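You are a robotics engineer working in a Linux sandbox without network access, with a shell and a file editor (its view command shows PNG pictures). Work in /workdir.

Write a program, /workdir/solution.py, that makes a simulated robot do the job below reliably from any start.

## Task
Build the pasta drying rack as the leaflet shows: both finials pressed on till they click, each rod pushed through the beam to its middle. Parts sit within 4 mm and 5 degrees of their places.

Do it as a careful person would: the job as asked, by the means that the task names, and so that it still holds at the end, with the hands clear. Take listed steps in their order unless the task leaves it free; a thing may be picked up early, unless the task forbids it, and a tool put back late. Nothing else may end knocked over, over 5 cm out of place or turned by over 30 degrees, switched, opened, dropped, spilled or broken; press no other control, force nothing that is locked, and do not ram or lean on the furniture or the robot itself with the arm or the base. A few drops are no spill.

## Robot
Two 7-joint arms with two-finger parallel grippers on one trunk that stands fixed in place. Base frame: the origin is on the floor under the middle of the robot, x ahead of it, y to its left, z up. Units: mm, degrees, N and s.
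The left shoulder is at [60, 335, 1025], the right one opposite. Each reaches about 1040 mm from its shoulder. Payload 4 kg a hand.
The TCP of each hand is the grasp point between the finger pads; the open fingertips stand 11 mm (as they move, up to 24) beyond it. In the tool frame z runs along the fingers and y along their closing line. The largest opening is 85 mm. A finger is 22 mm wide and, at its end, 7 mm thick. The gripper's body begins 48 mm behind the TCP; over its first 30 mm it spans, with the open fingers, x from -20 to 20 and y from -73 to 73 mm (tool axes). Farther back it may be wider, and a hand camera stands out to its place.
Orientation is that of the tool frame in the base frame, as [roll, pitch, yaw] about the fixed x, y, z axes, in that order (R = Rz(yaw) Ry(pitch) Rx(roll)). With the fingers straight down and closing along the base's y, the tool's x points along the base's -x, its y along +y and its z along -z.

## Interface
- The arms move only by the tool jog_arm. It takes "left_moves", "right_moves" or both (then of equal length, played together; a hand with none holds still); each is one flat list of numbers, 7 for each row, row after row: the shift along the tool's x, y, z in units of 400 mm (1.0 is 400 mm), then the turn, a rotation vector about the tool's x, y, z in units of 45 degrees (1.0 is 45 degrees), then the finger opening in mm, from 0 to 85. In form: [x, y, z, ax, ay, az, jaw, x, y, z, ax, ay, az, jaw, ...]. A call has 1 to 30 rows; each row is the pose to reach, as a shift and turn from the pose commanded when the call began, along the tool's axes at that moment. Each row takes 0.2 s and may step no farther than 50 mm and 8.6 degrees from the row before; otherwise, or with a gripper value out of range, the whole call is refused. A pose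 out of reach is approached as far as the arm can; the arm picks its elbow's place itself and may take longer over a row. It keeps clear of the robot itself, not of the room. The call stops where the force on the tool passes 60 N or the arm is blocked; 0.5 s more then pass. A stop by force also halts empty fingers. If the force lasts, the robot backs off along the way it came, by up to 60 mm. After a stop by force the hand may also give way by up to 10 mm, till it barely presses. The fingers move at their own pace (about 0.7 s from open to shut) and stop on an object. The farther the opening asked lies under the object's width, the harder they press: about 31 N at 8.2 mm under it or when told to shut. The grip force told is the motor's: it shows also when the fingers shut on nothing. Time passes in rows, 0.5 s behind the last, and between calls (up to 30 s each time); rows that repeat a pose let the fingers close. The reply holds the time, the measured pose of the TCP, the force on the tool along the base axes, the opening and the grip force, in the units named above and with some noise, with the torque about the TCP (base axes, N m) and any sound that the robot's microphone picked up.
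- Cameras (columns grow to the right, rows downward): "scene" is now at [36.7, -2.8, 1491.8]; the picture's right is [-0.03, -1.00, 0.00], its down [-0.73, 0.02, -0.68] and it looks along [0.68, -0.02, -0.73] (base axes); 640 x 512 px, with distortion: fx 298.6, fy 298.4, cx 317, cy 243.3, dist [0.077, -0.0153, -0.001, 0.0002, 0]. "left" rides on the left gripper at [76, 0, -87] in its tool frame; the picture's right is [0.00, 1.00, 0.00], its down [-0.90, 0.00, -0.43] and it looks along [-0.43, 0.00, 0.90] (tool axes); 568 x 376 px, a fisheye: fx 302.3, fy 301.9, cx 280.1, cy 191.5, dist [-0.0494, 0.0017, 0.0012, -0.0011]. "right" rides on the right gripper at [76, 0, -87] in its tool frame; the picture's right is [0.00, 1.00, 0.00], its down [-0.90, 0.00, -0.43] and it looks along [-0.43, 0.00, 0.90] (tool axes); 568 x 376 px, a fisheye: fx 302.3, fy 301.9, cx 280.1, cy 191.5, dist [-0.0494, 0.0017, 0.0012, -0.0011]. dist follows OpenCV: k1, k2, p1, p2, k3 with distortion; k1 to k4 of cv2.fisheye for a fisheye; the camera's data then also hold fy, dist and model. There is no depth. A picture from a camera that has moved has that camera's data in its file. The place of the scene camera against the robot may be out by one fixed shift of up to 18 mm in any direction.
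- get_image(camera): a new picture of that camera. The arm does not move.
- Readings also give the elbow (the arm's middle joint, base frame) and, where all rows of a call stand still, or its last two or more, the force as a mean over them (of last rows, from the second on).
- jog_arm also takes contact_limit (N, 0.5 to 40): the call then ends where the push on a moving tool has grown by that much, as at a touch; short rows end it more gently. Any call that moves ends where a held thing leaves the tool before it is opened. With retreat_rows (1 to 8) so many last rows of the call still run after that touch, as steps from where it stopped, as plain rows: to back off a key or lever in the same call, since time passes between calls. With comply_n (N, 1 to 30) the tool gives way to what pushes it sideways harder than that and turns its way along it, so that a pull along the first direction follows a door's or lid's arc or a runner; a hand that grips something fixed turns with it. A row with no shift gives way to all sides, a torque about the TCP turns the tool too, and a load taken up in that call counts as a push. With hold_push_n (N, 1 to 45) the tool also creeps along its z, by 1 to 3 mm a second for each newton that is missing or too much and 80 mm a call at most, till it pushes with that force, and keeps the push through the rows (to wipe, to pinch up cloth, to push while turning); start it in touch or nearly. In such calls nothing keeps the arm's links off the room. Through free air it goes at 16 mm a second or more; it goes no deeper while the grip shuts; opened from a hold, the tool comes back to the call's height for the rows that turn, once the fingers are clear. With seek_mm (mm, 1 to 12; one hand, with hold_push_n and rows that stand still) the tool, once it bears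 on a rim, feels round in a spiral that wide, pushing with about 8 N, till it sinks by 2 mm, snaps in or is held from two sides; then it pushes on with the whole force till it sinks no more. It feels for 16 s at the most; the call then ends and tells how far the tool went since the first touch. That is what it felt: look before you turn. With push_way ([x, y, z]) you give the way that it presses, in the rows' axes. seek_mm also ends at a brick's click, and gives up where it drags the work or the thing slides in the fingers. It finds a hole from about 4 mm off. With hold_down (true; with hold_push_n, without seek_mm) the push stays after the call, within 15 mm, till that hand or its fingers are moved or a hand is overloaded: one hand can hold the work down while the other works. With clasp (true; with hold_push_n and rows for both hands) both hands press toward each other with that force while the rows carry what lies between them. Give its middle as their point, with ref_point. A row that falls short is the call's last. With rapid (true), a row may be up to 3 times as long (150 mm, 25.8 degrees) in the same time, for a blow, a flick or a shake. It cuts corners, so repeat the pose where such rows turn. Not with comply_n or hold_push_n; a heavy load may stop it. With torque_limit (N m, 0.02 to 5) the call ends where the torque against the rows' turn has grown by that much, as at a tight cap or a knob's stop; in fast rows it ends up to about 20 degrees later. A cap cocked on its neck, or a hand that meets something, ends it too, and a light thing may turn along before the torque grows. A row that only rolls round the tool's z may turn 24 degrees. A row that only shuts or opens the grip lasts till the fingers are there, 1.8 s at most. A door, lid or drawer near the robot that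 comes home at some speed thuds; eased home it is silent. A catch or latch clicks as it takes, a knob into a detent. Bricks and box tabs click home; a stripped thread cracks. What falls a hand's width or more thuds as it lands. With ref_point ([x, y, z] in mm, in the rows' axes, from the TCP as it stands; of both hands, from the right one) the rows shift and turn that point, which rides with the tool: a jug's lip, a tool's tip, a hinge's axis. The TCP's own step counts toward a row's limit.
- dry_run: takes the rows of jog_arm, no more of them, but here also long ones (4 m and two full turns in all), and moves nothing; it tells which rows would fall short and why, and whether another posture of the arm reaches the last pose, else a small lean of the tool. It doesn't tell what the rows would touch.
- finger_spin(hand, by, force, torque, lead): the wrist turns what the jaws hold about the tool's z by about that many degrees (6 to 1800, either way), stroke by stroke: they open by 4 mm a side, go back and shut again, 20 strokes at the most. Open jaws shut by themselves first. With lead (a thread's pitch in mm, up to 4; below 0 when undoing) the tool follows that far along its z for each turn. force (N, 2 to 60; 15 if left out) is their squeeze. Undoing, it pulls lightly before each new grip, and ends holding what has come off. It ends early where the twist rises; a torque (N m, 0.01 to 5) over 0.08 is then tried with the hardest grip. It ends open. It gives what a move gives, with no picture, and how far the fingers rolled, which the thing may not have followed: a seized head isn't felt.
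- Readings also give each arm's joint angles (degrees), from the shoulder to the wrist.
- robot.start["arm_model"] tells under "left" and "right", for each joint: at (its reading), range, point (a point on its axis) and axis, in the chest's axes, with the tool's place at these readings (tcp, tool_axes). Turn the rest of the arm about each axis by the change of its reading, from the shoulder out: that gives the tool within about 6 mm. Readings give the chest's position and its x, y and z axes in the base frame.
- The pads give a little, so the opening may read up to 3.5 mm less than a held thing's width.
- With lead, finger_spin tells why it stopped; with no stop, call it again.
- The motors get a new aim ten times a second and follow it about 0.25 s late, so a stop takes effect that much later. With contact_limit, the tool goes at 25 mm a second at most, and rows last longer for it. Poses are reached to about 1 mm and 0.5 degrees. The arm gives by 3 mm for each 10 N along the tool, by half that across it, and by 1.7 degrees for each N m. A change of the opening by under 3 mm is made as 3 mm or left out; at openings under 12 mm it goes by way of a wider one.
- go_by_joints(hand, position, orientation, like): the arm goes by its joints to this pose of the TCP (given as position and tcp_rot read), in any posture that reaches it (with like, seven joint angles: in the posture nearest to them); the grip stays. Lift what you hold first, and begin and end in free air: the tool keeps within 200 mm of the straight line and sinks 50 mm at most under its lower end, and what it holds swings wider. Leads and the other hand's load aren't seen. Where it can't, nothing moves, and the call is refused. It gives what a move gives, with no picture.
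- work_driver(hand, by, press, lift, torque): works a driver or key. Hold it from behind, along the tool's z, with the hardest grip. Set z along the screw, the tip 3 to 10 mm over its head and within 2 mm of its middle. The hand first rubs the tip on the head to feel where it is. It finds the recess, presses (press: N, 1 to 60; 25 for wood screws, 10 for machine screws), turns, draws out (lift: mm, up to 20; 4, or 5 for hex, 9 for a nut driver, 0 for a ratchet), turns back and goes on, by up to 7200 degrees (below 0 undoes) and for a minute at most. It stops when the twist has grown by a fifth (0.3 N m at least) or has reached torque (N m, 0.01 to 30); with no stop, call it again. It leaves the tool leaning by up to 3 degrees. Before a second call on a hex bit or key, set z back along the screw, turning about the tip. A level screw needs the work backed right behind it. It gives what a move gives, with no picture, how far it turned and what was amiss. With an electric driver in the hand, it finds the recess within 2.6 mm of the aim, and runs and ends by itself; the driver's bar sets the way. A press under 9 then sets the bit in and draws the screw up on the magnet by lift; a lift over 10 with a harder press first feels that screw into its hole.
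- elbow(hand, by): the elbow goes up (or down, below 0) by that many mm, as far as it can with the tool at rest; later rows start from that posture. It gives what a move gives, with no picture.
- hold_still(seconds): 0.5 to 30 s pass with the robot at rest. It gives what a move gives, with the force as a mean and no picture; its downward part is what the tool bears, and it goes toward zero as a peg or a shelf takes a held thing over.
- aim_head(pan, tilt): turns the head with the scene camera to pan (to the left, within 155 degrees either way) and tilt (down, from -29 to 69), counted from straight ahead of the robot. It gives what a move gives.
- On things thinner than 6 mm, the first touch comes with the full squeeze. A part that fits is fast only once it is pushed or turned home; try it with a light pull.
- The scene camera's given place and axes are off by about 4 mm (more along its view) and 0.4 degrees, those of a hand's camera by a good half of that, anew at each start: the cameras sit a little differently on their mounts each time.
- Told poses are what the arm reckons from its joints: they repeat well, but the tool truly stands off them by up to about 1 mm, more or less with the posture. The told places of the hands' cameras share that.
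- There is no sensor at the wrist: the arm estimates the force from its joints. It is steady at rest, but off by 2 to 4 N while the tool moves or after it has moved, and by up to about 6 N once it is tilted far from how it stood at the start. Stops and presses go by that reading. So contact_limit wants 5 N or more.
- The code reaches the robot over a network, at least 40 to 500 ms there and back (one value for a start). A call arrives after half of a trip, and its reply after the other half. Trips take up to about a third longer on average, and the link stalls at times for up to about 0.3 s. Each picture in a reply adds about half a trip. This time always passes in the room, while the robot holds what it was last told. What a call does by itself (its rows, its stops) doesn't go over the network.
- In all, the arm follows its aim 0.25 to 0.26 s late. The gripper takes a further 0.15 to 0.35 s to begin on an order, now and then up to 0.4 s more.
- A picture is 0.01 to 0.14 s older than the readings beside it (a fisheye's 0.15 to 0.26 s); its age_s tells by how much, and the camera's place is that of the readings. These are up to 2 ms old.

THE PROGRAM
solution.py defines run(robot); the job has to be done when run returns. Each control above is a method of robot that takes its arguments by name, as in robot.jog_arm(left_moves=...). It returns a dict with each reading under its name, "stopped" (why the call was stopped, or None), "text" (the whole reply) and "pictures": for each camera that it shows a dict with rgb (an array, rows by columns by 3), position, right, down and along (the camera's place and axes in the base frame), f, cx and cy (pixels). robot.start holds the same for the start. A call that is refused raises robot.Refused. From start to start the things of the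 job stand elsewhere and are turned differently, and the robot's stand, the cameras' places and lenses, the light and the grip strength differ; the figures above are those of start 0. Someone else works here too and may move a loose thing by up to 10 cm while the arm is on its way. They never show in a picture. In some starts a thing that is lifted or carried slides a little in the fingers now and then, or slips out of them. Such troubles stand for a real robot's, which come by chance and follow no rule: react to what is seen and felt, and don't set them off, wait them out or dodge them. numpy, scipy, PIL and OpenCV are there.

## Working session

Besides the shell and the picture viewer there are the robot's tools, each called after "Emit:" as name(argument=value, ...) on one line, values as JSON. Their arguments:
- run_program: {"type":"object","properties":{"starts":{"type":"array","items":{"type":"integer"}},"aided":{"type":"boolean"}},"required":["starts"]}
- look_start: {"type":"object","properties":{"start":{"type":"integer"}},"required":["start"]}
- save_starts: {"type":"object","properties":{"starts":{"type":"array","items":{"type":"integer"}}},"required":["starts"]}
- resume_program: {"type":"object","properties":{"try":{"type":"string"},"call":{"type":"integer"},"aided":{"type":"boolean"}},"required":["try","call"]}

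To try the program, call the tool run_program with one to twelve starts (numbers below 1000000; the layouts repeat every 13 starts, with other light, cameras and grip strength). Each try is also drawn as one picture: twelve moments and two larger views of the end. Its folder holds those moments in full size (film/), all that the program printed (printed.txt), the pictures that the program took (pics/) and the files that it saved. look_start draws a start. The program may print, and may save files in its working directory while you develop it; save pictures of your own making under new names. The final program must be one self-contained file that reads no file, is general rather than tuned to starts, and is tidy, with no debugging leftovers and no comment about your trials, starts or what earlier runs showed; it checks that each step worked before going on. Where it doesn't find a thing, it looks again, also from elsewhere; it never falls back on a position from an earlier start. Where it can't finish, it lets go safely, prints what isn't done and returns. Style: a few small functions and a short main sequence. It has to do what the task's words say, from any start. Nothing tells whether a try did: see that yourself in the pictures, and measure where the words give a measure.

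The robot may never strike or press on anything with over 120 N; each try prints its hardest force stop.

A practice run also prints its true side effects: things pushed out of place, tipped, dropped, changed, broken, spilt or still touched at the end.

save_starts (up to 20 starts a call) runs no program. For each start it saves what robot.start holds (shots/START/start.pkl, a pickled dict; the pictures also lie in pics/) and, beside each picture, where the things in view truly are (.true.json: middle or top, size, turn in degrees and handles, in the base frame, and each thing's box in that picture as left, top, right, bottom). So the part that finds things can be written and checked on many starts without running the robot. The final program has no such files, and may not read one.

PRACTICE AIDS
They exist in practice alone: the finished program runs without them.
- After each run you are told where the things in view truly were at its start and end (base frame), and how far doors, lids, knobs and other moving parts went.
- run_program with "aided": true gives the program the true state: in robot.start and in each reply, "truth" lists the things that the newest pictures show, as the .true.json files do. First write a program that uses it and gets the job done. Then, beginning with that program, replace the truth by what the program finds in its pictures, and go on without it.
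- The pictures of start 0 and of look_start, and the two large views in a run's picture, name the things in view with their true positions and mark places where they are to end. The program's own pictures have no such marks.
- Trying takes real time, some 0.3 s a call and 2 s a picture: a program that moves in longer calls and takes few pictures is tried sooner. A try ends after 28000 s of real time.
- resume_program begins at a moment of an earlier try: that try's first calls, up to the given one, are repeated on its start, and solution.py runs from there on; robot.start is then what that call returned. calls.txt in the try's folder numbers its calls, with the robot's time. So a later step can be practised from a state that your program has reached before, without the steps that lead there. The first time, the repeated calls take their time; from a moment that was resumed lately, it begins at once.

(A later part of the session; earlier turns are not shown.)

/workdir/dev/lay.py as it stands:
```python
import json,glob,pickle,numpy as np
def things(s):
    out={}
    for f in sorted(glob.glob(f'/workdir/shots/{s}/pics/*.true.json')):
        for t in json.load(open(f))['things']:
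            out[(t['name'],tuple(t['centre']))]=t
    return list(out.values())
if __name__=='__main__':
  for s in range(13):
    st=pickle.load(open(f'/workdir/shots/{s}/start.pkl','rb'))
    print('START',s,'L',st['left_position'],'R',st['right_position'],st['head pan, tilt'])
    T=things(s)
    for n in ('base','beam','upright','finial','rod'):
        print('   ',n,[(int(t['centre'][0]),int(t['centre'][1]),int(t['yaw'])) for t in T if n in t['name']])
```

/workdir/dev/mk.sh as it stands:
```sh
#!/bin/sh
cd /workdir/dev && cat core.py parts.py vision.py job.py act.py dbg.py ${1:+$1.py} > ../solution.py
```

```bash
cd /workdir/dev; cat act.py
```

```text
# ---------------------------------------------------------------- checking by sight

def sight(view, parts, slacks, pivot=None, least=0.55):
    """The move by which parts come to match a picture.  Of several slacks, a later one has to match clearly better."""
    fits = [view.fit(parts, slack, pivot) for slack in slacks]
    move, share = fits[np.argmax([share - 0.05 * number for number, (_, share) in enumerate(fits)])]
    if share < least:
        raise Trouble(f"the {parts[0].kind.name} is not where it should be")
    return move


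def sight_rack(cell, view):
    """Take the rack's pose from a picture, by all its parts but the rods."""
    cell.place_rack(frame((*cell.rack[:2, 3], TABLE_Z + BASE.lying[2, 3]), Z, cell.rack[:3, 0]))
    parts = [part for part in cell.built if part.kind is not ROD]
    cell.place_rack(sight(view, parts, [(2, 2, 1.2, 0.2, 0.2, 0.6), (6, 6, 1.5, 0.3, 0.3, 2)]) @ cell.rack)


def sight_held(view, arm, eye):
    """Take from a picture how the part sits in the fingers; it may have slid between them."""
    slacks = [(1, 0.4, 1, 0.3, 0.5, 0.3), (7, 0.5, 7, 0.5, 8, 0.5)] if eye is arm else [(3, 3, 3, 1, 1, 1), (8, 3, 8, 1, 5, 1)]
    part = arm.part
    part.pose = sight(view, [part], slacks[part.kind is ROD:], arm.pose, 0.45) @ part.pose
    arm.held = inv(arm.pose) @ part.pose


def middle_for(rod):
    return pose((0, HOLES[np.abs(HOLES - rod.seat[1, 3]).argmin()], 178.5))


def sight_rod(cell, view, rod):
    """Find a rod in its hole: first its slant, then where its ends match.  A long end sinks by the hole's play."""
    x = rod.seat[0, 3]
    hole = cell.rack @ middle_for(rod) @ pose(turn=np.degrees(0.92 / np.clip(112.5 - abs(x), 12, 28)) * np.sign(x) * (abs(x) > 14) * Y)
    rod.pose = hole @ pose(x * X)
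    rod.pose = sight(view, [rod], [(0.1, 0.5, 0.3, 0.1, 0.2, 1.5)], hole, 0.5) @ rod.pose
    rod.pose = max((pose(shift * rod.pose[:3, 0]) for shift in range(-25, 26)), key=partial(view.support, rod)) @ rod.pose
    rod.pose = sight(view, [rod], [(3, 0.5, 0.3, 0.1, 0.2, 0.5)], hole, 0.5) @ rod.pose
    rod.seat = inv(cell.rack) @ rod.pose


def sight_seated(cell, view, part):
    """How a part sits in the rack, by a picture in which the rack was just sighted."""
    if part.kind is ROD:
        sight_rod(cell, view, part)
        return part.seat
    return inv(cell.rack) @ sight(view, [part], [(3, 3, 3, 1, 1, 1)], least=0.5) @ part.pose


def overlook(cell, y):
    """Bring a hand's camera over the rods' near ends, where they stand out against the table; gives that arm."""
    options = [(abs(lean - 30) * (1 + (lean > 30)) + abs(yaw) / 2 + abs(side) / 4 + RNG.uniform(0, 30 * cell.setbacks), arm,
                [cell.rack @ frame((-100, y + side, 178.5), -Z, heading(yaw)) @ pose(turn=lean * Y) @ pose((23, 0, -134))])
               for arm in cell.arms for lean in (30, 20, 38, 46) for yaw in (0, 20, -20) for side in (0, 50, -50)]
    plan = cheapest(options, cell.reach)[1]
    if not plan:
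        raise Trouble("the rack cannot be brought into view")
    cell.travel(plan.arm, plan.q)
    return plan.arm


# ---------------------------------------------------------------- taking, handing over and putting down

def grip_part(cell, plan):
    """Come over a part, make sure of its place, and shut the fingers on it; false if it lies otherwise than planned for."""
    arm, part, poses, lie = plan.arm, plan.part, plan.poses, plan.part.lie
    cell.travel(arm, plan.q)
    arm.exits = [poses[0]]
    for _ in range(3):
        arm.go(poses[1], jaw=cell.opening(poses[2], part.kind, part)[0])
        view, before = cell.look(arm), poses[2]
        if part in cell.built:
            sight_rack(cell, view)
            sight_rod(cell, view, part)
        elif refine(view, part, 0.03) < 0.55:
            raise Trouble(f"the {part.kind.name} is not where it was")
        poses = taking(part.pose @ plan.roll, part.lie, plan.grip)
        shift, turn = apart(before, poses[2])
        if part.lie is not lie or turn > 15:
            arm.back_out()
            return False
        if shift < 6:
            break
    arm.go(poses[1])
    arm.exits = [poses[3]]
    arm.move(poses[2], step=6, contact_limit=10)
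    high = arm.pose[2, 3] - poses[2][2, 3]
    if high > 7:
        raise Trouble(f"the fingers cannot get down to the {part.kind.name}")
    part.pose = part.pose @ plan.roll
    arm.grasp(part, pose(high * Z) @ poses[2])
    return True


def fetch(cell, kind, seat):
    """Take up a loose part for a seat; gives the arm that holds it.  One that lies awkwardly is first laid anew."""
    for _ in range(6):
        direct = plan_taking(cell, kind, seat)
        plan = direct or plan_taking(cell, kind, None)
        if not plan:
            break
        plan.part.pose = plan.at
        if grip_part(cell, plan):
            cell.loose.remove(plan.part)
            plan.arm.back_out()
            if direct:
                return plan.arm
            put_down(cell, plan.arm)
    raise Trouble(f"no {kind.name} lies within reach")


def hand_over(cell, giver):
    """Pass the beam to the other hand, which can then carry it out ahead of itself."""
    taker, beam, offer = giver.other, giver.part, plan_offer(cell, giver, giver.held)[1]
    if not offer:
        raise Trouble("the beam cannot change hands")
    cell.travel(giver, offer.q)
    giver.stand = giver.q
    plan = cell.reach(taker, [beam.pose @ cross_grip(giver) @ pose(-back * Z) for back in (120, 0)])[1]
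    if plan.q is None:
        raise Trouble("the beam cannot change hands")
    cell.travel(taker, plan.q)
    taker.exits = [plan.poses[0]]
    for back in (120, 60):
        taker.go(beam.pose @ cross_grip(giver) @ pose(-back * Z), jaw=60)
        sight_held(cell.look(taker), giver, taker)
    home = beam.pose @ cross_grip(giver)
    taker.go(home, step=10, contact_limit=10)
    taker.grasp(beam, home)
    taker.exits, giver.stand, beam.lie = [], giver.home, TIPPED_BEAM
    giver.release(50)
    giver.go(giver.pose @ pose(-90 * Z))
    return taker


def put_down(cell, arm):
    """Lay the held part on a free place of the table."""
    part, plan = arm.part, plan_laying(cell, arm, arm.part, arm.held)[1]
    if not plan:
        raise Trouble(f"there is no place to put the {part.kind.name} down")
    cell.travel(arm, plan.q)
    arm.move(pose(20 * Z) @ plan.poses[1])
    arm.move(plan.poses[1], step=4, contact_limit=8)
    arm.release(cell.opening(arm.pose, part.kind)[0])
    part.lie = laid(part)
    cell.loose.append(part)
    arm.move(plan.poses[0])


# ---------------------------------------------------------------- seating

PROBES = ((0, 0), (0, 0), (1.5, 0), (-1.5, 0), (3, 0), (-3, 0), (0, 1.5), (0, -1.5), (2, 2), (-2, -2), (2, -2), (-2, 2))


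def aim(cell, arm, seat, short):
    """The tool pose that has the held part so far short of a seat."""
    return cell.rack @ seat @ pose(-short * arm.part.kind.way) @ inv(arm.held)


def way_left(cell, arm, seat):
    return -(inv(cell.rack @ seat) @ arm.part.pose)[:3, 3] @ arm.part.kind.way


def line_up(cell, arm, eye, seat):
    """Bring the held part squarely before its seat, seeing both in one picture."""
    kind = arm.part.kind
    for _ in range(3):
        arm.go(aim(cell, arm, seat, kind.gap), step=15)
        view = cell.look(eye)
        sight_rack(cell, view)
        sight_held(view, arm, eye)
        shift, turn = apart(aim(cell, arm, seat, kind.gap), arm.pose)
        if shift < 2.5 and turn < 1.5:
            break
    arm.go(aim(cell, arm, seat, kind.gap - 5), step=10)


def press(arm, home, rim, click):
    """Press down toward a tool pose till it is reached, or else till it clicks, and ease off; gives the height left.
    It is no use pressing on where the tool is held up higher than rim, or slides on past its home."""
    free, arm.clicked = arm.force[2], False
    arm.move(pose(-2 * Z) @ home, step=4, contact_limit=10)
    for _ in range(20):
        left, aimed = arm.pose[2, 3] - home[2, 3], arm.aim[2, 3] - home[2, 3]
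        if not (-2.5 if click else 2) < left < rim or arm.clicked or arm.force[2] - free > (28 if left < 8 else 12) or left - aimed > 30:
            break
        arm.move(pose((aimed - 4) * Z) @ home, step=4, rest=2)
    arm.move(pose(left * Z) @ home, step=8)
    return left


def lower(cell, arm, seat):
    """Press the held part down onto its seat; false if it meets the rim or jams."""
    return press(arm, aim(cell, arm, seat, 0), arm.part.kind.gap - 14, arm.part.kind is FINIAL) < 8


def start_rod(cell, arm, seat):
    """Put the held rod's tip into its hole; false if it makes the beam lean instead."""
    arm.move(aim(cell, arm, seat, 104), step=4, contact_limit=6)
    top = [part for part in cell.built if part.kind is BEAM or part.kind is FINIAL]
    lean = sight(cell.look(arm), top, [(1, 1, 1, 0.2, 2, 0.5)], cell.rack, 0.45)
    left = way_left(cell, arm, inv(cell.rack) @ lean @ cell.rack @ seat)
    return left < 108.5 and arm.move(aim(cell, arm, seat, ROD_STARTED), step=4, contact_limit=6)


def slide_rod(cell, arm, seat, short):
    """Slide the held rod in its hole till it is so far short of its middle.  It goes a little nose down:
    the beam leans that way under the drag, and would lock on a level rod."""
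    left = way_left(cell, arm, seat)
    tilted = pose(seat[:3, 3] + 0.6 * Z, 2 * np.sign(left - short) * Y) @ pose(-seat[:3, 3]) @ seat
    arm.move(aim(cell, arm, tilted, left))
    arm.move(aim(cell, arm, tilted, short), step=4, contact_limit=6)
    arm.move(aim(cell, arm, seat, way_left(cell, arm, seat)))


def leave(cell, arm, part, seat=None):
    """Let go of a part that is in the rack, and draw back."""
    part.seat, arm.exits = inv(cell.rack) @ part.pose if seat is None else seat, [arm.pose @ pose(-110 * Z)]
    arm.release(cell.opening(arm.pose, part.kind)[0])
    cell.built.append(part)
    cell.place_rack(cell.rack)
    arm.back_out()


def insert(cell, arm, seat):
    """Carry the held part to its seat and put it in; gives the part, and the arm whose camera has it in view."""
    part, kind, eye = arm.part, arm.part.kind, arm
    plan = plan_seating(cell, arm, kind, arm.held, seat)[1]
    if not plan and part.lie is BEAM:
        return insert(cell, hand_over(cell, arm), seat)
    if not plan:
        raise Trouble(f"the {kind.name} cannot be seated with this grip")
    cell.travel(arm, plan.q)
    arm.go(plan.poses[0])
    if kind is BEAM:
        arm.stand = arm.q
        eye = cell.face(cell.rack @ pose(170 * Z), [arm.other], -45 * np.sign(arm.other.points[1, 1]), 30) or arm
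        arm.stand = arm.home
    view = cell.look(eye)
    sight_rack(cell, view)
    sight_held(view, arm, eye)
    arm.exits, side = plan.poses[:1], inv(arm.held)[:3, 1]
    for along, across in PROBES:
        probe = plan.seat @ pose(along * np.cross(side, kind.way) + across * side)
        line_up(cell, arm, eye, probe)
        arm.exits.append(aim(cell, arm, probe, kind.gap))
        if (start_rod if kind is ROD else lower)(cell, arm, probe):
            break
        arm.move(arm.exits.pop(), step=10)
    else:
        raise Trouble(f"the {kind.name} does not go in")
    part.fast = kind is not FINIAL
    if kind is ROD and not short_of_home(kind, arm.held):
        slide_rod(cell, arm, probe, 1)
    leave(cell, arm, part, None if kind is ROD else plan.seat)
    part.fast = part.fast or arm.clicked
    return part, eye


# ---------------------------------------------------------------- setting right what is in the rack

def shift_rod(cell, eye, rod):
    """Take a rod that is in the beam by its near end, and slide it to just short of its middle; gives the arm that did."""
    seat, short = middle_for(rod), 10 if rod.seat[0, 3] > 0 else 1

    def price(arm, grip):
        poses = taking(rod.pose, ROD, grip)
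        home = cell.rack @ seat @ pose(-short * X) @ inv(rod.pose) @ poses[2]
        cost, plan = cell.reach(arm, poses[:3] + [home, home @ pose(-110 * Z)])
        plan.part, plan.roll, plan.grip = rod, np.eye(4), grip
        return cost, plan

    plan = cheapest([(abs(lean - 40) + 60 * (arm is not eye), arm, (-75, lean, 0))
                     for arm in cell.arms for lean in (40, 25, 10, -5)], price)[1]
    if not plan or not grip_part(cell, plan):
        raise Trouble("the rod's end is out of reach")
    cell.built.remove(rod)
    try:
        slide_rod(cell, plan.arm, seat, short)
    finally:
        leave(cell, plan.arm, rod)
    return plan.arm


def point_at(cell, eye, ways):
    """Bring the shut fingers of a hand up to the rack; gives the arm and the pose it is to push to.

    ways: each a cost, and the tool's poses in the rack's frame before and after the push."""
    def price(arm, before, after):
        cost, plan = cell.reach(arm, [cell.rack @ T for T in (before @ pose(-100 * Z), before, after)])
        return cost, (plan, before, after)

    choice = cheapest([(cost + 60 * (arm is not eye), arm, *poses) for arm in cell.arms for cost, *poses in ways], price)[1]
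    if not choice:
        raise Trouble("the rack is out of reach")
    (plan, before, after), arm = choice, choice[0].arm
    cell.travel(arm, plan.q)
    arm.go(plan.poses[0], jaw=0, rest=4)
    sight_rack(cell, cell.look(arm))
    arm.exits = [plan.poses[0], cell.rack @ before]
    arm.go(cell.rack @ before, step=20)
    return arm, cell.rack @ after


def nudge_rod(cell, eye, rod):
    """Push a rod the last bit by its end: hanging free, it does not drag the beam along.  Gives the arm that did."""
    ends, ways = (apply(rod.seat, -110 * X), apply(middle_for(rod), -102.7 * X)), []
    for lean in (35, 47, 20, 5):
        x, z = FINGERTIP[(FINGERTIP @ heading(lean)[:2]).argmax()]
        ways.append((abs(lean - 35), *(frame(end, -Z, X) @ pose(turn=lean * Y) @ pose((-x, 0, -z)) for end in ends)))
    arm, goal = point_at(cell, eye, ways)
    arm.move(goal, step=3, contact_limit=6)
    rod.seat = middle_for(rod)
    arm.back_out()
    return arm


def press_home(cell, eye, part):
    """Press on a part's top with the shut fingers till it clicks, or bears as much as that can take; gives the arm."""
    top = part.seat[:3, 3] + (part.kind.size[2] / 2 - 3) * Z
    tips = [(lean + abs(yaw) / 10, frame(top, -Z, heading(yaw)) @ pose(turn=lean * Y) @ pose(-24 * Z))
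            for lean in (0, 15, 30) for yaw in (0, 45, -45)]
    arm, goal = point_at(cell, eye, [(cost, pose(28 * Z) @ T, T) for cost, T in tips])
    part.fast = -2.5 < press(arm, goal, 20, True) < 20 or arm.clicked
    arm.back_out()
    return arm


def set_right(cell, eye, part):
    mend = press_home if part.kind is not ROD else nudge_rod if -20 < part.seat[0, 3] < 0 else shift_rod
    return mend(cell, eye, part)


# ---------------------------------------------------------------- the job

def build_in(cell, kind, seat):
    """One step of the leaflet, taken up from wherever it stands, and checked; rods are centred exactly afterwards."""
    part = next((part for part in cell.built if part.kind is kind and abs(part.seat[1, 3] - seat[1, 3]) < 12), None)
    if part:
        eye = overlook(cell, seat[1, 3] / 2)
    else:
        part, eye = insert(cell, next((arm for arm in cell.arms if arm.part), None) or fetch(cell, kind, seat), seat)
    for _ in range(5):
        view = cell.look(eye)
        sight_rack(cell, view)
        if apart(sight_seated(cell, view, part), seat)[0] < (20 if kind is ROD else 3.5) and part.fast:
            return
        eye = set_right(cell, eye, part)
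    raise Trouble(f"the {kind.name} does not sit right")


def finish(cell):
    """Look the rack over from above; centre the rods, and press the finials again if one was heard to come off."""
    for _ in range(6):
        eye = overlook(cell, 0)
        view = cell.look(eye)
        sight_rack(cell, view)
        if any(arm.popped for arm in cell.arms):
            eye.popped = eye.other.popped = False
            for part in cell.built:
                part.fast = part.kind is not FINIAL
        faults = [part for part in cell.built if not part.fast or part.kind is ROD and abs(sight_seated(cell, view, part)[0, 3]) > 2.4]
        if not faults:
            return
        for part in faults:
            eye = set_right(cell, eye, part)
    raise Trouble("the rods do not come to their middles")


def withdraw(cell, put_back):
    """Back both hands out of the work; if asked, they also lay back what they hold."""
    for arm in cell.arms:
        arm.stand = arm.home
        arm.back_out()
    for arm in cell.arms:
        if arm.part and put_back:
            put_down(cell, arm)


def insist(cell, work, *details):
    """Do a piece of work; after a trouble look over the table anew and try again, every second time with a new grip."""
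    for cell.setbacks in range(7):
        try:
            if cell.setbacks:
                withdraw(cell, cell.setbacks % 2 == 0)
                cell.survey()
            return work(cell, *details)
        except (Trouble, cell.robot.Refused) as trouble:
            print("Trouble:", last := trouble)
    raise Trouble(last)


def clear_hands(cell):
    """Let go safely and take both hands away from the rack."""
    for work in [partial(withdraw, cell, True)] + [partial(cell.travel, arm, arm.home) for arm in cell.arms]:
        with suppress(Trouble, cell.robot.Refused):
            work()


def run(robot):
    cell = None
    todo = [("finding the parts", Cell.survey), *((kind.name, build_in, kind, seat) for kind, seat in STEPS), ("centring", finish)]
    try:
        cell = Cell(robot)
        while todo:
            insist(cell, *todo[0][1:])
            todo.pop(0)
    except (Trouble, robot.Refused) as trouble:
        print("Stopped:", trouble)
    if cell:
        clear_hands(cell)
    print("Not done: " + ", ".join(step[0] for step in todo) if todo else "The rack is built.")
```

```bash
cd /workdir/dev; cat dbg.py; echo -------; cat inj.py; echo ------; cat t17.py; echo -----; cat st5.py; echo ----; cat st4.py; cat lg.sh
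```

```text
import pickle,time,traceback
_LOG=open('log.txt','w')
def log(*a): print(*a,file=_LOG,flush=True)
def LOG(a, tag, extra=''):
    r = a.reply; h = a.side
    more = {k: v for k, v in r.items() if k not in ('stopped', 'text', 't', 'truth', 'pictures') and not k.startswith(('left_', 'right_', 'chest', 'head', 'left joints', 'right joints', 'stopped'))}
    log(f"  {r['t']:6.1f} {h[0]} {tag} {r[h+'_position']} F{r[h+'_force']} w{r[h+'_width']}/{r[h+'_finger_force']} q{np.round(a.q).astype(int).tolist()} {extra} {(r['stopped'] or '')[:220]} {more or ''}")
def _wrap(cls, name, after):
    old = getattr(cls, name)
    def new(self, *a, **k):
        try: out = old(self, *a, **k)
        except Exception as e:
            log('  EXC', name, type(e).__name__, str(e)[:150]); raise
        after(self, out, a, k); return out
    setattr(cls, name, new)
def r1(v,n=1): return np.round(v,n).tolist()
def six(T): return np.concatenate([T[:3,3],turn_of(T)])
_wrap(Arm, 'swing', lambda s, o, a, k: LOG(s, 'gbj', 'dq %d'%np.abs(a[0]-s.q).max()))
_wrap(Arm, 'move', lambda s, o, a, k: LOG(s, 'move', ('e%s'%r1(six(inv(a[0])@s.pose)) if a and a[0] is not None else '')+(' cl' if 'contact_limit' in k else '')))
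NV=[0]
_init=View.__init__
def _vinit(self,picture,*a,**k):
    _init(self,picture,*a,**k); self.picture=picture; self.number=NV[0]; NV[0]+=1
View.__init__=_vinit
_fit=View.fit
def _vfit(self,parts,slack,pivot=None):
    t=time.process_time(); M,share=_fit(self,parts,slack,pivot); t=time.process_time()-t
    P=pose(parts[0].pose[:3,3]) if pivot is None else pivot
    name=getattr(parts[0].kind,'name','pads')+('+%d'%(len(parts)-1) if len(parts)>1 else '')
    log(f"     fit v{self.number} {name} s{slack[0]} share {share:.2f} d{r1(six(inv(P)@M@P))} at {r1((M@parts[0].pose)[:3,3])} {t:.1f}s")
    if not hasattr(self,'fits'): self.fits=[]
    self.fits.append(dict(name=name,parts=desc(parts),move=M,slack=slack,pivot=pivot,share=share,others=desc([p for p in self.parts if p not in parts])))
    save(self)
    return M,share
View.fit=_vfit
def desc(parts): return [(getattr(p.kind,'name',None) or float(p.kind.solids[0].corners[:,1].min()*2),p.pose) for p in parts]
def save(v):
    pickle.dump(dict(picture=v.picture,pose=v.pose,fits=getattr(v,'fits',[]),parts=desc(v.parts)),open('v%03d.pkl'%v.number,'wb'))
_wrap(Cell,'look',lambda s,o,a,k:(log('     look v%d'%o.number),save(o)))

class Counted:
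    def __init__(s,r): s.r=r; s.n=0; s.start=r.start; s.Refused=r.Refused; s.truth=None
    def __getattr__(s,name):
        def call(**k):
            s.n+=1; out=getattr(s.r,name)(**k)
            if name=='get_image' and 'truth' in out:
                s.truth=out['truth']; log('      T',truthline(out['truth']))
            if name in('hold_still','get_image') and 'heard' in out: log('   HEARD',out['heard'])
            return out
        return call
WANT=lambda t:t['centre'][2]>775 and t['name'].split()[-1] in('beam','rod','finial')
def resumed(robot,s,step):
    now=dict(robot.start); robot.start.update(pickle.load(open(f'/workdir/shots/{s}/start.pkl','rb')))
    c=Cell(robot)
    for a in c.arms: a.read(robot.hold_still(seconds=0.5))
    far=pose((3000,0,0))
    c.built=[Part(BASE,far,np.eye(4))]+[Part(k,far,seat) for k,seat in STEPS[:step]]
    c.place_rack(c.table@pose((315,590,753.5)))
    c.survey()
    return c

def truthline(truth):
    beam=[t for t in truth if t['name'].endswith('beam') and abs(t['centre'][2]-932)<4]; out=[]; xs=[]
    for t in truth:
        n=t['name'].split()[-1]
        if n=='rod' and beam and abs(t['centre'][2]-932)<3:
            a=heading(beam[0]['yaw']-90); a=a*np.sign(a[0]+1e-9); d=np.subtract(t['centre'],beam[0]['centre'])
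            if abs(d@a)<20: xs.append('%.0f:%.1f'%(d@np.cross(Z,a),d@a)); continue
        if t['centre'][2]>775 and n in('beam','rod','finial','upright') and not(n=='upright' and beam) or n=='base':
            out.append(f"{n[:3]} {[int(v) for v in t['centre']]} {int(t['yaw'])} {t['tilt']}")
    return ' | '.join(out)+' X '+' '.join(xs)
_build_in=build_in
def build_in(cell,kind,seat):
    log('STEP',[s is seat for _,s in STEPS].index(True),kind.name,cell.robot.n)
    try: return _build_in(cell,kind,seat)
    except (Trouble,cell.robot.Refused) as e: log('TROUBLE',type(e).__name__,str(e)[:200],[f.name for f in traceback.extract_tb(e.__traceback__) if f.name not in('new','call')][2:]); raise
def _note(name,after=None):
    old=globals()[name]
    def new(*a,**k):
        log('  >',name); out=old(*a,**k)
        if after: log('  <',name,after(out,a))
        return out
    globals()[name]=new
for _n in('nudge_rod','shift_rod','press_home','hand_over','put_down','slide_rod','line_up','withdraw'): _note(_n)
_note('sight_seated',lambda o,a:r1(six(o))); _note('start_rod',lambda o,a:o); _note('press',lambda o,a:o); _note('overlook',lambda o,a:(o.side,r1(six(inv(a[0].rack)@o.pose),0)))
_note('refine',lambda o,a:(round(o,2),a[1].lie is a[1].kind,r1(six(a[1].pose),0)))
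_finish=finish
def finish(cell):
    log('STEP 13 finish',cell.robot.n)
    try: return _finish(cell)
    except (Trouble,cell.robot.Refused) as e: log('TROUBLE',type(e).__name__,str(e)[:200]); raise
_note('plan_taking',lambda o,a:o and (o.arm.side,o.grip,r1(six(o.at)),r1(turn_of(o.roll),0),"relay"*(a[2] is None)))
_wrap(Cell,'survey',lambda s,o,a,k:log('  SURVEY',r1(six(s.rack)),[(p.kind.name[:3],*r1(p.pose[:3,3],0)) for p in s.loose]))
_run=run
def run(robot):
    robot=Counted(robot); _run(robot); log('END',robot.n)
-------


_IR=None; _DROP=[None]
def _drop(arm):
    _DROP[0]=None; log('  DROP',arm.part.kind.name,r1(arm.part.pose[:3,3],0))
    arm.move(jaw=min(arm.part.kind.size)+10); arm.move(jaw=0)
_fetch=fetch
def fetch(cell,kind,seat):
    global _IR
    if _IR is None: _IR=np.random.default_rng(int(abs(np.sum(cell.robot.start['pictures']['scene']['rgb'].astype(int)))))
    arm=_fetch(cell,kind,seat)
    if not cell.setbacks and _IR.uniform()<(0.22 if kind is ROD else 0.4):
        _DROP[0]=int(_IR.integers(0,3))
        if _DROP[0]==0: _drop(arm)
    return arm
_swing=Arm.swing
def _sw(self,q):
    if self.part and _DROP[0]:
        _DROP[0]-=1
        if _DROP[0]==0:
            _swing(self,self.q+_IR.uniform(0.3,1)*(q-self.q)); _drop(self)
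    _swing(self,q)
Arm.swing=_sw
------
from h import *
from functools import partial
def setup(s):
    c=fake(s)
    for a in c.arms: a.stand=a.q; a.jaw=85; a.move=lambda T=None,a=a,**k: moveq(c,a,T)
    for a in c.arms: a.home=a.stand=c.resting_posture(a)
    c.track=[]
    def swing(q,a):
        if a.part: c.track+=list(apply(inv(c.table),a.forward(np.linspace(a.q,q,8))[0]))
        c.setq(a,q)
    for a in c.arms: a.swing=lambda q,a=a:swing(q,a)
    for t in things(s):
        for k in (BASE,BEAM,UPRIGHT,FINIAL,ROD):
            if k.name in t['name'] and 'rest' not in t['name']:
                at=np.array(t['centre'],float)
                if any(np.linalg.norm(p.pose[:2,3]-at[:2])<3 for p in c.loose+c.built): continue
                T=pose((at[0],at[1],740),(t['yaw']+180+90*(k is ROD))*Z)@k.lying
                if k is BASE:
                    c.built=[Part(BASE,T,np.eye(4))]; c.place_rack(T@pose(turn=180*Z*(T[:3,0]@c.table[:3,0]<0)))
                else:
                    c.loose.append(Part(k,T))
                    if os.environ.get('TIP') and hasattr(k,'tipped'): c.loose[-1].lie=k.tipped; c.loose[-1].pose=pose((at[0],at[1],740),(t['yaw']+180)*Z)@k.tipped.lying
    return c
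def moveq(c,a,T):
    if T is not None: c.setq(a,a.solve(T,a.q[None],15)[0][0])
def sim(c,s):
    out=[]; t0=time.time()
    for kind,seat in STEPS[:5 if os.environ.get('TIP') else 13]:
        t=time.time()
        p=plan_taking(c,kind,seat)
        if not p: out.append(kind.name+' NONE'); c.built.append(Part(kind,c.rack@seat,seat)); continue
        a=p.arm; tag=f"{kind.name[0]}{a.side[0].upper()}{p.grip[1]}"
        try:
            c.travel(a,p.q)
            for T in p.poses[:3]: a.move(T)
            c.loose.remove(p.part); a.part,a.held=p.part,inv(p.poses[2])@p.at@p.roll; a.move(p.poses[3])
            cost,pl=plan_seating(c,a,kind,a.held,seat)
            if not pl and kind is BEAM:
                cost,o=plan_offer(c,a,a.held); c.travel(a,o.q); a.stand=a.q; b=a.other
                G=p.part.pose@cross_grip(a); c2,o2=c.reach(b,[G@pose(-120*Z),G]); tag+=f'>{cost:.0f},{c2:.0f}'
                c.travel(b,o2.q); b.move(G); b.part,b.held=p.part,inv(cross_grip(a)); a.part=None; a.move(o.poses[1]); a.stand=a.home; a=b
                cost,pl=plan_seating(c,a,kind,a.held,seat)
            c.travel(a,pl.q)
            for T in pl.poses[:2]: a.move(T)
            if kind is BEAM:
                a.stand=a.q; w=c.face(c.rack@pose(170*Z),[a.other],-45*np.sign(a.other.points[1,1]),30); tag+=' W' if w else ' noW'; a.stand=a.home
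            a.move(pl.poses[2]); a.part=None; a.move(pl.poses[3])
            tr=np.array(c.track); c.track=[]; tag+=':x%d,z%d,L%d'%(tr[:,0].min()/10,tr[:,2].max()/10-74,np.linalg.norm(np.diff(tr,axis=0),axis=1).sum()/10)
        except (Trouble,AttributeError,TypeError) as e: tag+=' ERR '+str(e); a.part=None
        p.part.seat=seat; c.built.append(p.part); c.place_rack(c.rack)
        out.append(tag.replace(' ','') if 'ERR' not in tag else tag)
    print(s,round(time.time()-t0),' '.join(out),flush=True)
if __name__=='__main__':
  for s in map(int,sys.argv[1:]):
    c=setup(s); print(s,len(c.loose),end=' '); sim(c,s)
-----
import re,glob,sys
for d in sorted(glob.glob('/workdir/runs/%s_*'%sys.argv[1])):
    out=[]
    for l in open(d+'/log.txt'):
        if l.startswith('STEP'):
            st=l.split()[1]
        if 'DROP' in l: out.append('\n   s%s D %s'%(st,l.split('DROP')[1].strip().replace('.0','').replace(', ',',')))
        if l.startswith('TROUBLE'):
            t=l[16:].split('[')[0].strip(); t=t.replace('the ','').replace('lies within reach','').replace(' hand has lost its part','-lost')
            if out and out[-1].rstrip('+')=='|'+t: out[-1]+='+'
            else: out.append('|'+t)
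    print(d[-2:],' '.join(out))
----
# finishing views: measured minus true, per rod in order of y; and each rod's history
import re,glob,sys,numpy as np
H=33*np.arange(3.5,-4,-1); allv=[]
for d in sorted(glob.glob('/workdir/runs/%s_*'%sys.argv[1])):
    L=open(d+'/log.txt').read().split('\n'); fin=False; rows=[]; first={}; xs={}
    for l in L:
        if l.startswith('STEP 13'): fin=True
        if l.startswith('      T '): xs={int(np.abs(H-int(a)).argmin()):float(b) for a,b in re.findall(r'(-?\d+):(-?[\d.]+)',l.split(' X ')[-1])}
        if 'look v' in l: n=int(l.split('v')[1])
        if '< overlook' in l and fin: rows.append({})
        if '< sight_seated' in l:
            v=eval(l.split('sight_seated')[1]); k=int(np.abs(H-v[1]).argmin())
            if abs(v[2]-178.5)<5 and k in xs and abs(H[k]-v[1])<8:
                if fin: rows[-1][k]=(xs[k],v[0]-xs[k],n)
                else: first[k]=(xs[k],v[0]-xs[k])
    if not rows: continue
    print(d[-2:],'slid ',' '.join('%5.1f(%+.1f)'%first[k] if k in first else '     -     ' for k in range(8)))
    for r in rows[:int(sys.argv[2]) if len(sys.argv)>2 else 1]:
        print('   v%3d '%next(iter(r.values()))[2],' '.join('%5.1f(%+.1f)'%r[k][:2] if k in r else '     -     ' for k in range(8)))
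    allv+=[v[1] for r in rows for v in r.values()]
print(len(allv),np.mean(allv),np.std(allv),np.percentile(allv,[0,2,98,100]))
#!/bin/sh
# lg.sh run from to : compact log between STEP numbers
awk -v a="$2" -v b="$3" '/^STEP/{s=$2} s!=""&&s>=a&&s<=b' /workdir/runs/$1/log.txt | grep -v ' gbj \|look v' | sed 's/ q\[[^]]*\]//; s/, /,/g; s/  */ /g' | cut -c1-${4:-170}
```

```bash
cd /workdir/dev; cat h.py | head -30; sh mk.sh; export OMP_NUM_THREADS=1 OPENBLAS_NUM_THREADS=1; (python t17.py 0 1 2 3 4 5 6 > o1.txt 2>&1 &) ; python t17.py 7 8 9 10 11 12 > o2.txt 2>&1; sleep 45; cat o1.txt o2.txt | sed 's/:x[-0-9]*,z[0-9]*,L[0-9]*//g'
```

```text
import sys,pickle,glob,json,time,os,re
sys.path.insert(0,'/workdir/dev')
exec(''.join(open('/workdir/dev/%s.py'%n).read() for n in ('core','parts','vision','job','act')))
from lay import things
np.set_printoptions(precision=2,suppress=True,linewidth=200)
KINDS={k.name:k for k in (BASE,UPRIGHT,BEAM,FINIAL,ROD)}; KINDS['pads']=OPEN_PADS
LIES=[BASE,UPRIGHT,BEAM,FINIAL,ROD,TIPPED_BEAM,TIPPED_FINIAL,UPTURNED_FINIAL,BARE_ROD]; BEAM.tipped,FINIAL.tipped,ROD.tipped=TIPPED_BEAM,TIPPED_FINIAL,BARE_ROD
def lieno(p): return [l is p.lie for l in LIES].index(True)
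def start(s): return pickle.load(open(f'/workdir/shots/{s}/start.pkl','rb'))
def draw(v,items,sc=1.6,crop=None,label=''):
    im=cv2.resize(np.clip(v.rgb,0,255).astype(np.uint8)[...,::-1],None,fx=sc,fy=sc,interpolation=cv2.INTER_CUBIC)
    for parts,move,col in items:
        p,_=v.outline(parts,move)
        if len(p):
          for u in (v.pixels(p)+.5)*sc-.5: cv2.circle(im,(int(u[0]*16),int(u[1]*16)),14,col,-1,cv2.LINE_AA,4)
    if crop: im=im[int(crop[1]*sc):int(crop[3]*sc),int(crop[0]*sc):int(crop[2]*sc)].copy()
    cv2.putText(im,str(label),(5,20),0,0.7,(0,255,255),2)
    return im
def show(ims,cols):
    h=max(i.shape[0] for i in ims); w=max(i.shape[1] for i in ims); rows=(len(ims)+cols-1)//cols
    M=np.zeros((rows*h,cols*w,3),np.uint8)
    for k,i in enumerate(ims): M[k//cols*h:k//cols*h+i.shape[0],k%cols*w:k%cols*w+i.shape[1]]=i
    cv2.imwrite('/workdir/pics/a.png',M)
def six(T): return np.concatenate([T[:3,3],turn_of(T)])
def mkparts(l): return [Part(KINDS[n] if isinstance(n,str) else SimpleNamespace(name='hand',solids=fingers(round(abs(n)))),T) for n,T in l]
def load(f):
    d=pickle.load(open(f,'rb')); v=View(d['picture'],d['pose'],mkparts(d['parts'])); v.d=d
    return v
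class FakeRobot:
    class Refused(Exception): pass
0 13 0 22 uR32 uR32 bR10>40,21W fL35 fR35 rL54 rL54 rL54 rL54 rR47 rR47 rR25 rR45
1 13 1 13 uR32 uR32 bR10>61,23W fL35 fR35 rR54 rL54 rL54 rL54 rR54 rR54 rR54 rR54
2 13 2 12 uR32 uR32 bR30>52,15W fL35 fL35 rR54 rR54 rL54 rL54 rR47 rR47 rR47 rR47
3 13 3 16 uR32 uR32 bR10>36,19W fL35 fR35 rL47 rL54 rL54 rL54 rL54 rL54 rR47 rR45
4 13 4 11 uR32 uR32 bR45W fL35 fL35 rL54 rL54 rL54 rL54 rR47 rR47 rR54 rR54
5 13 5 15 uL45 uR32 bR10>37,20W fL35 fR35 rL54 rL54 rL54 rL54 rR47 rR47 rR47 rR47
6 13 6 21 uR32 uR32 bR45W fL35 fR35 rL47 rL47 rR54 rR54 rR47 rR54 rR47 rR47
7 13 7 18 uR45 uR32 bR10>37,17W fL35 fR35 rL54 rL54 rL54 rL54 rL54 rR47 rR47 rR47
8 13 8 17 uR32 uR32 bR10>38,17W fL35 fR35 rL54 rL54 rL54 rL54 rL54 rR45 rR45 rR45
9 13 9 11 uR32 uR45 bL45W fL35 fR35 rL54 rL54 rL54 rL54 rR54 rR54 rR54 rR54
10 13 10 18 uR32 uR32 bR45W fL35 fL35 rR54 rR54 rR54 rR54 rR47 rR25 rR25 rR25
11 13 11 12 uR32 uR45 bL45W fL35 fR35 rL47 rL54 rL47 rL47 rL54 rL54 rL54 rL54
12 13 12 25 uL32 uL32 bL30W fL35 fL35 rL25 rL25 rL25 rL25 rL25 rL47 rL54 rL54
```

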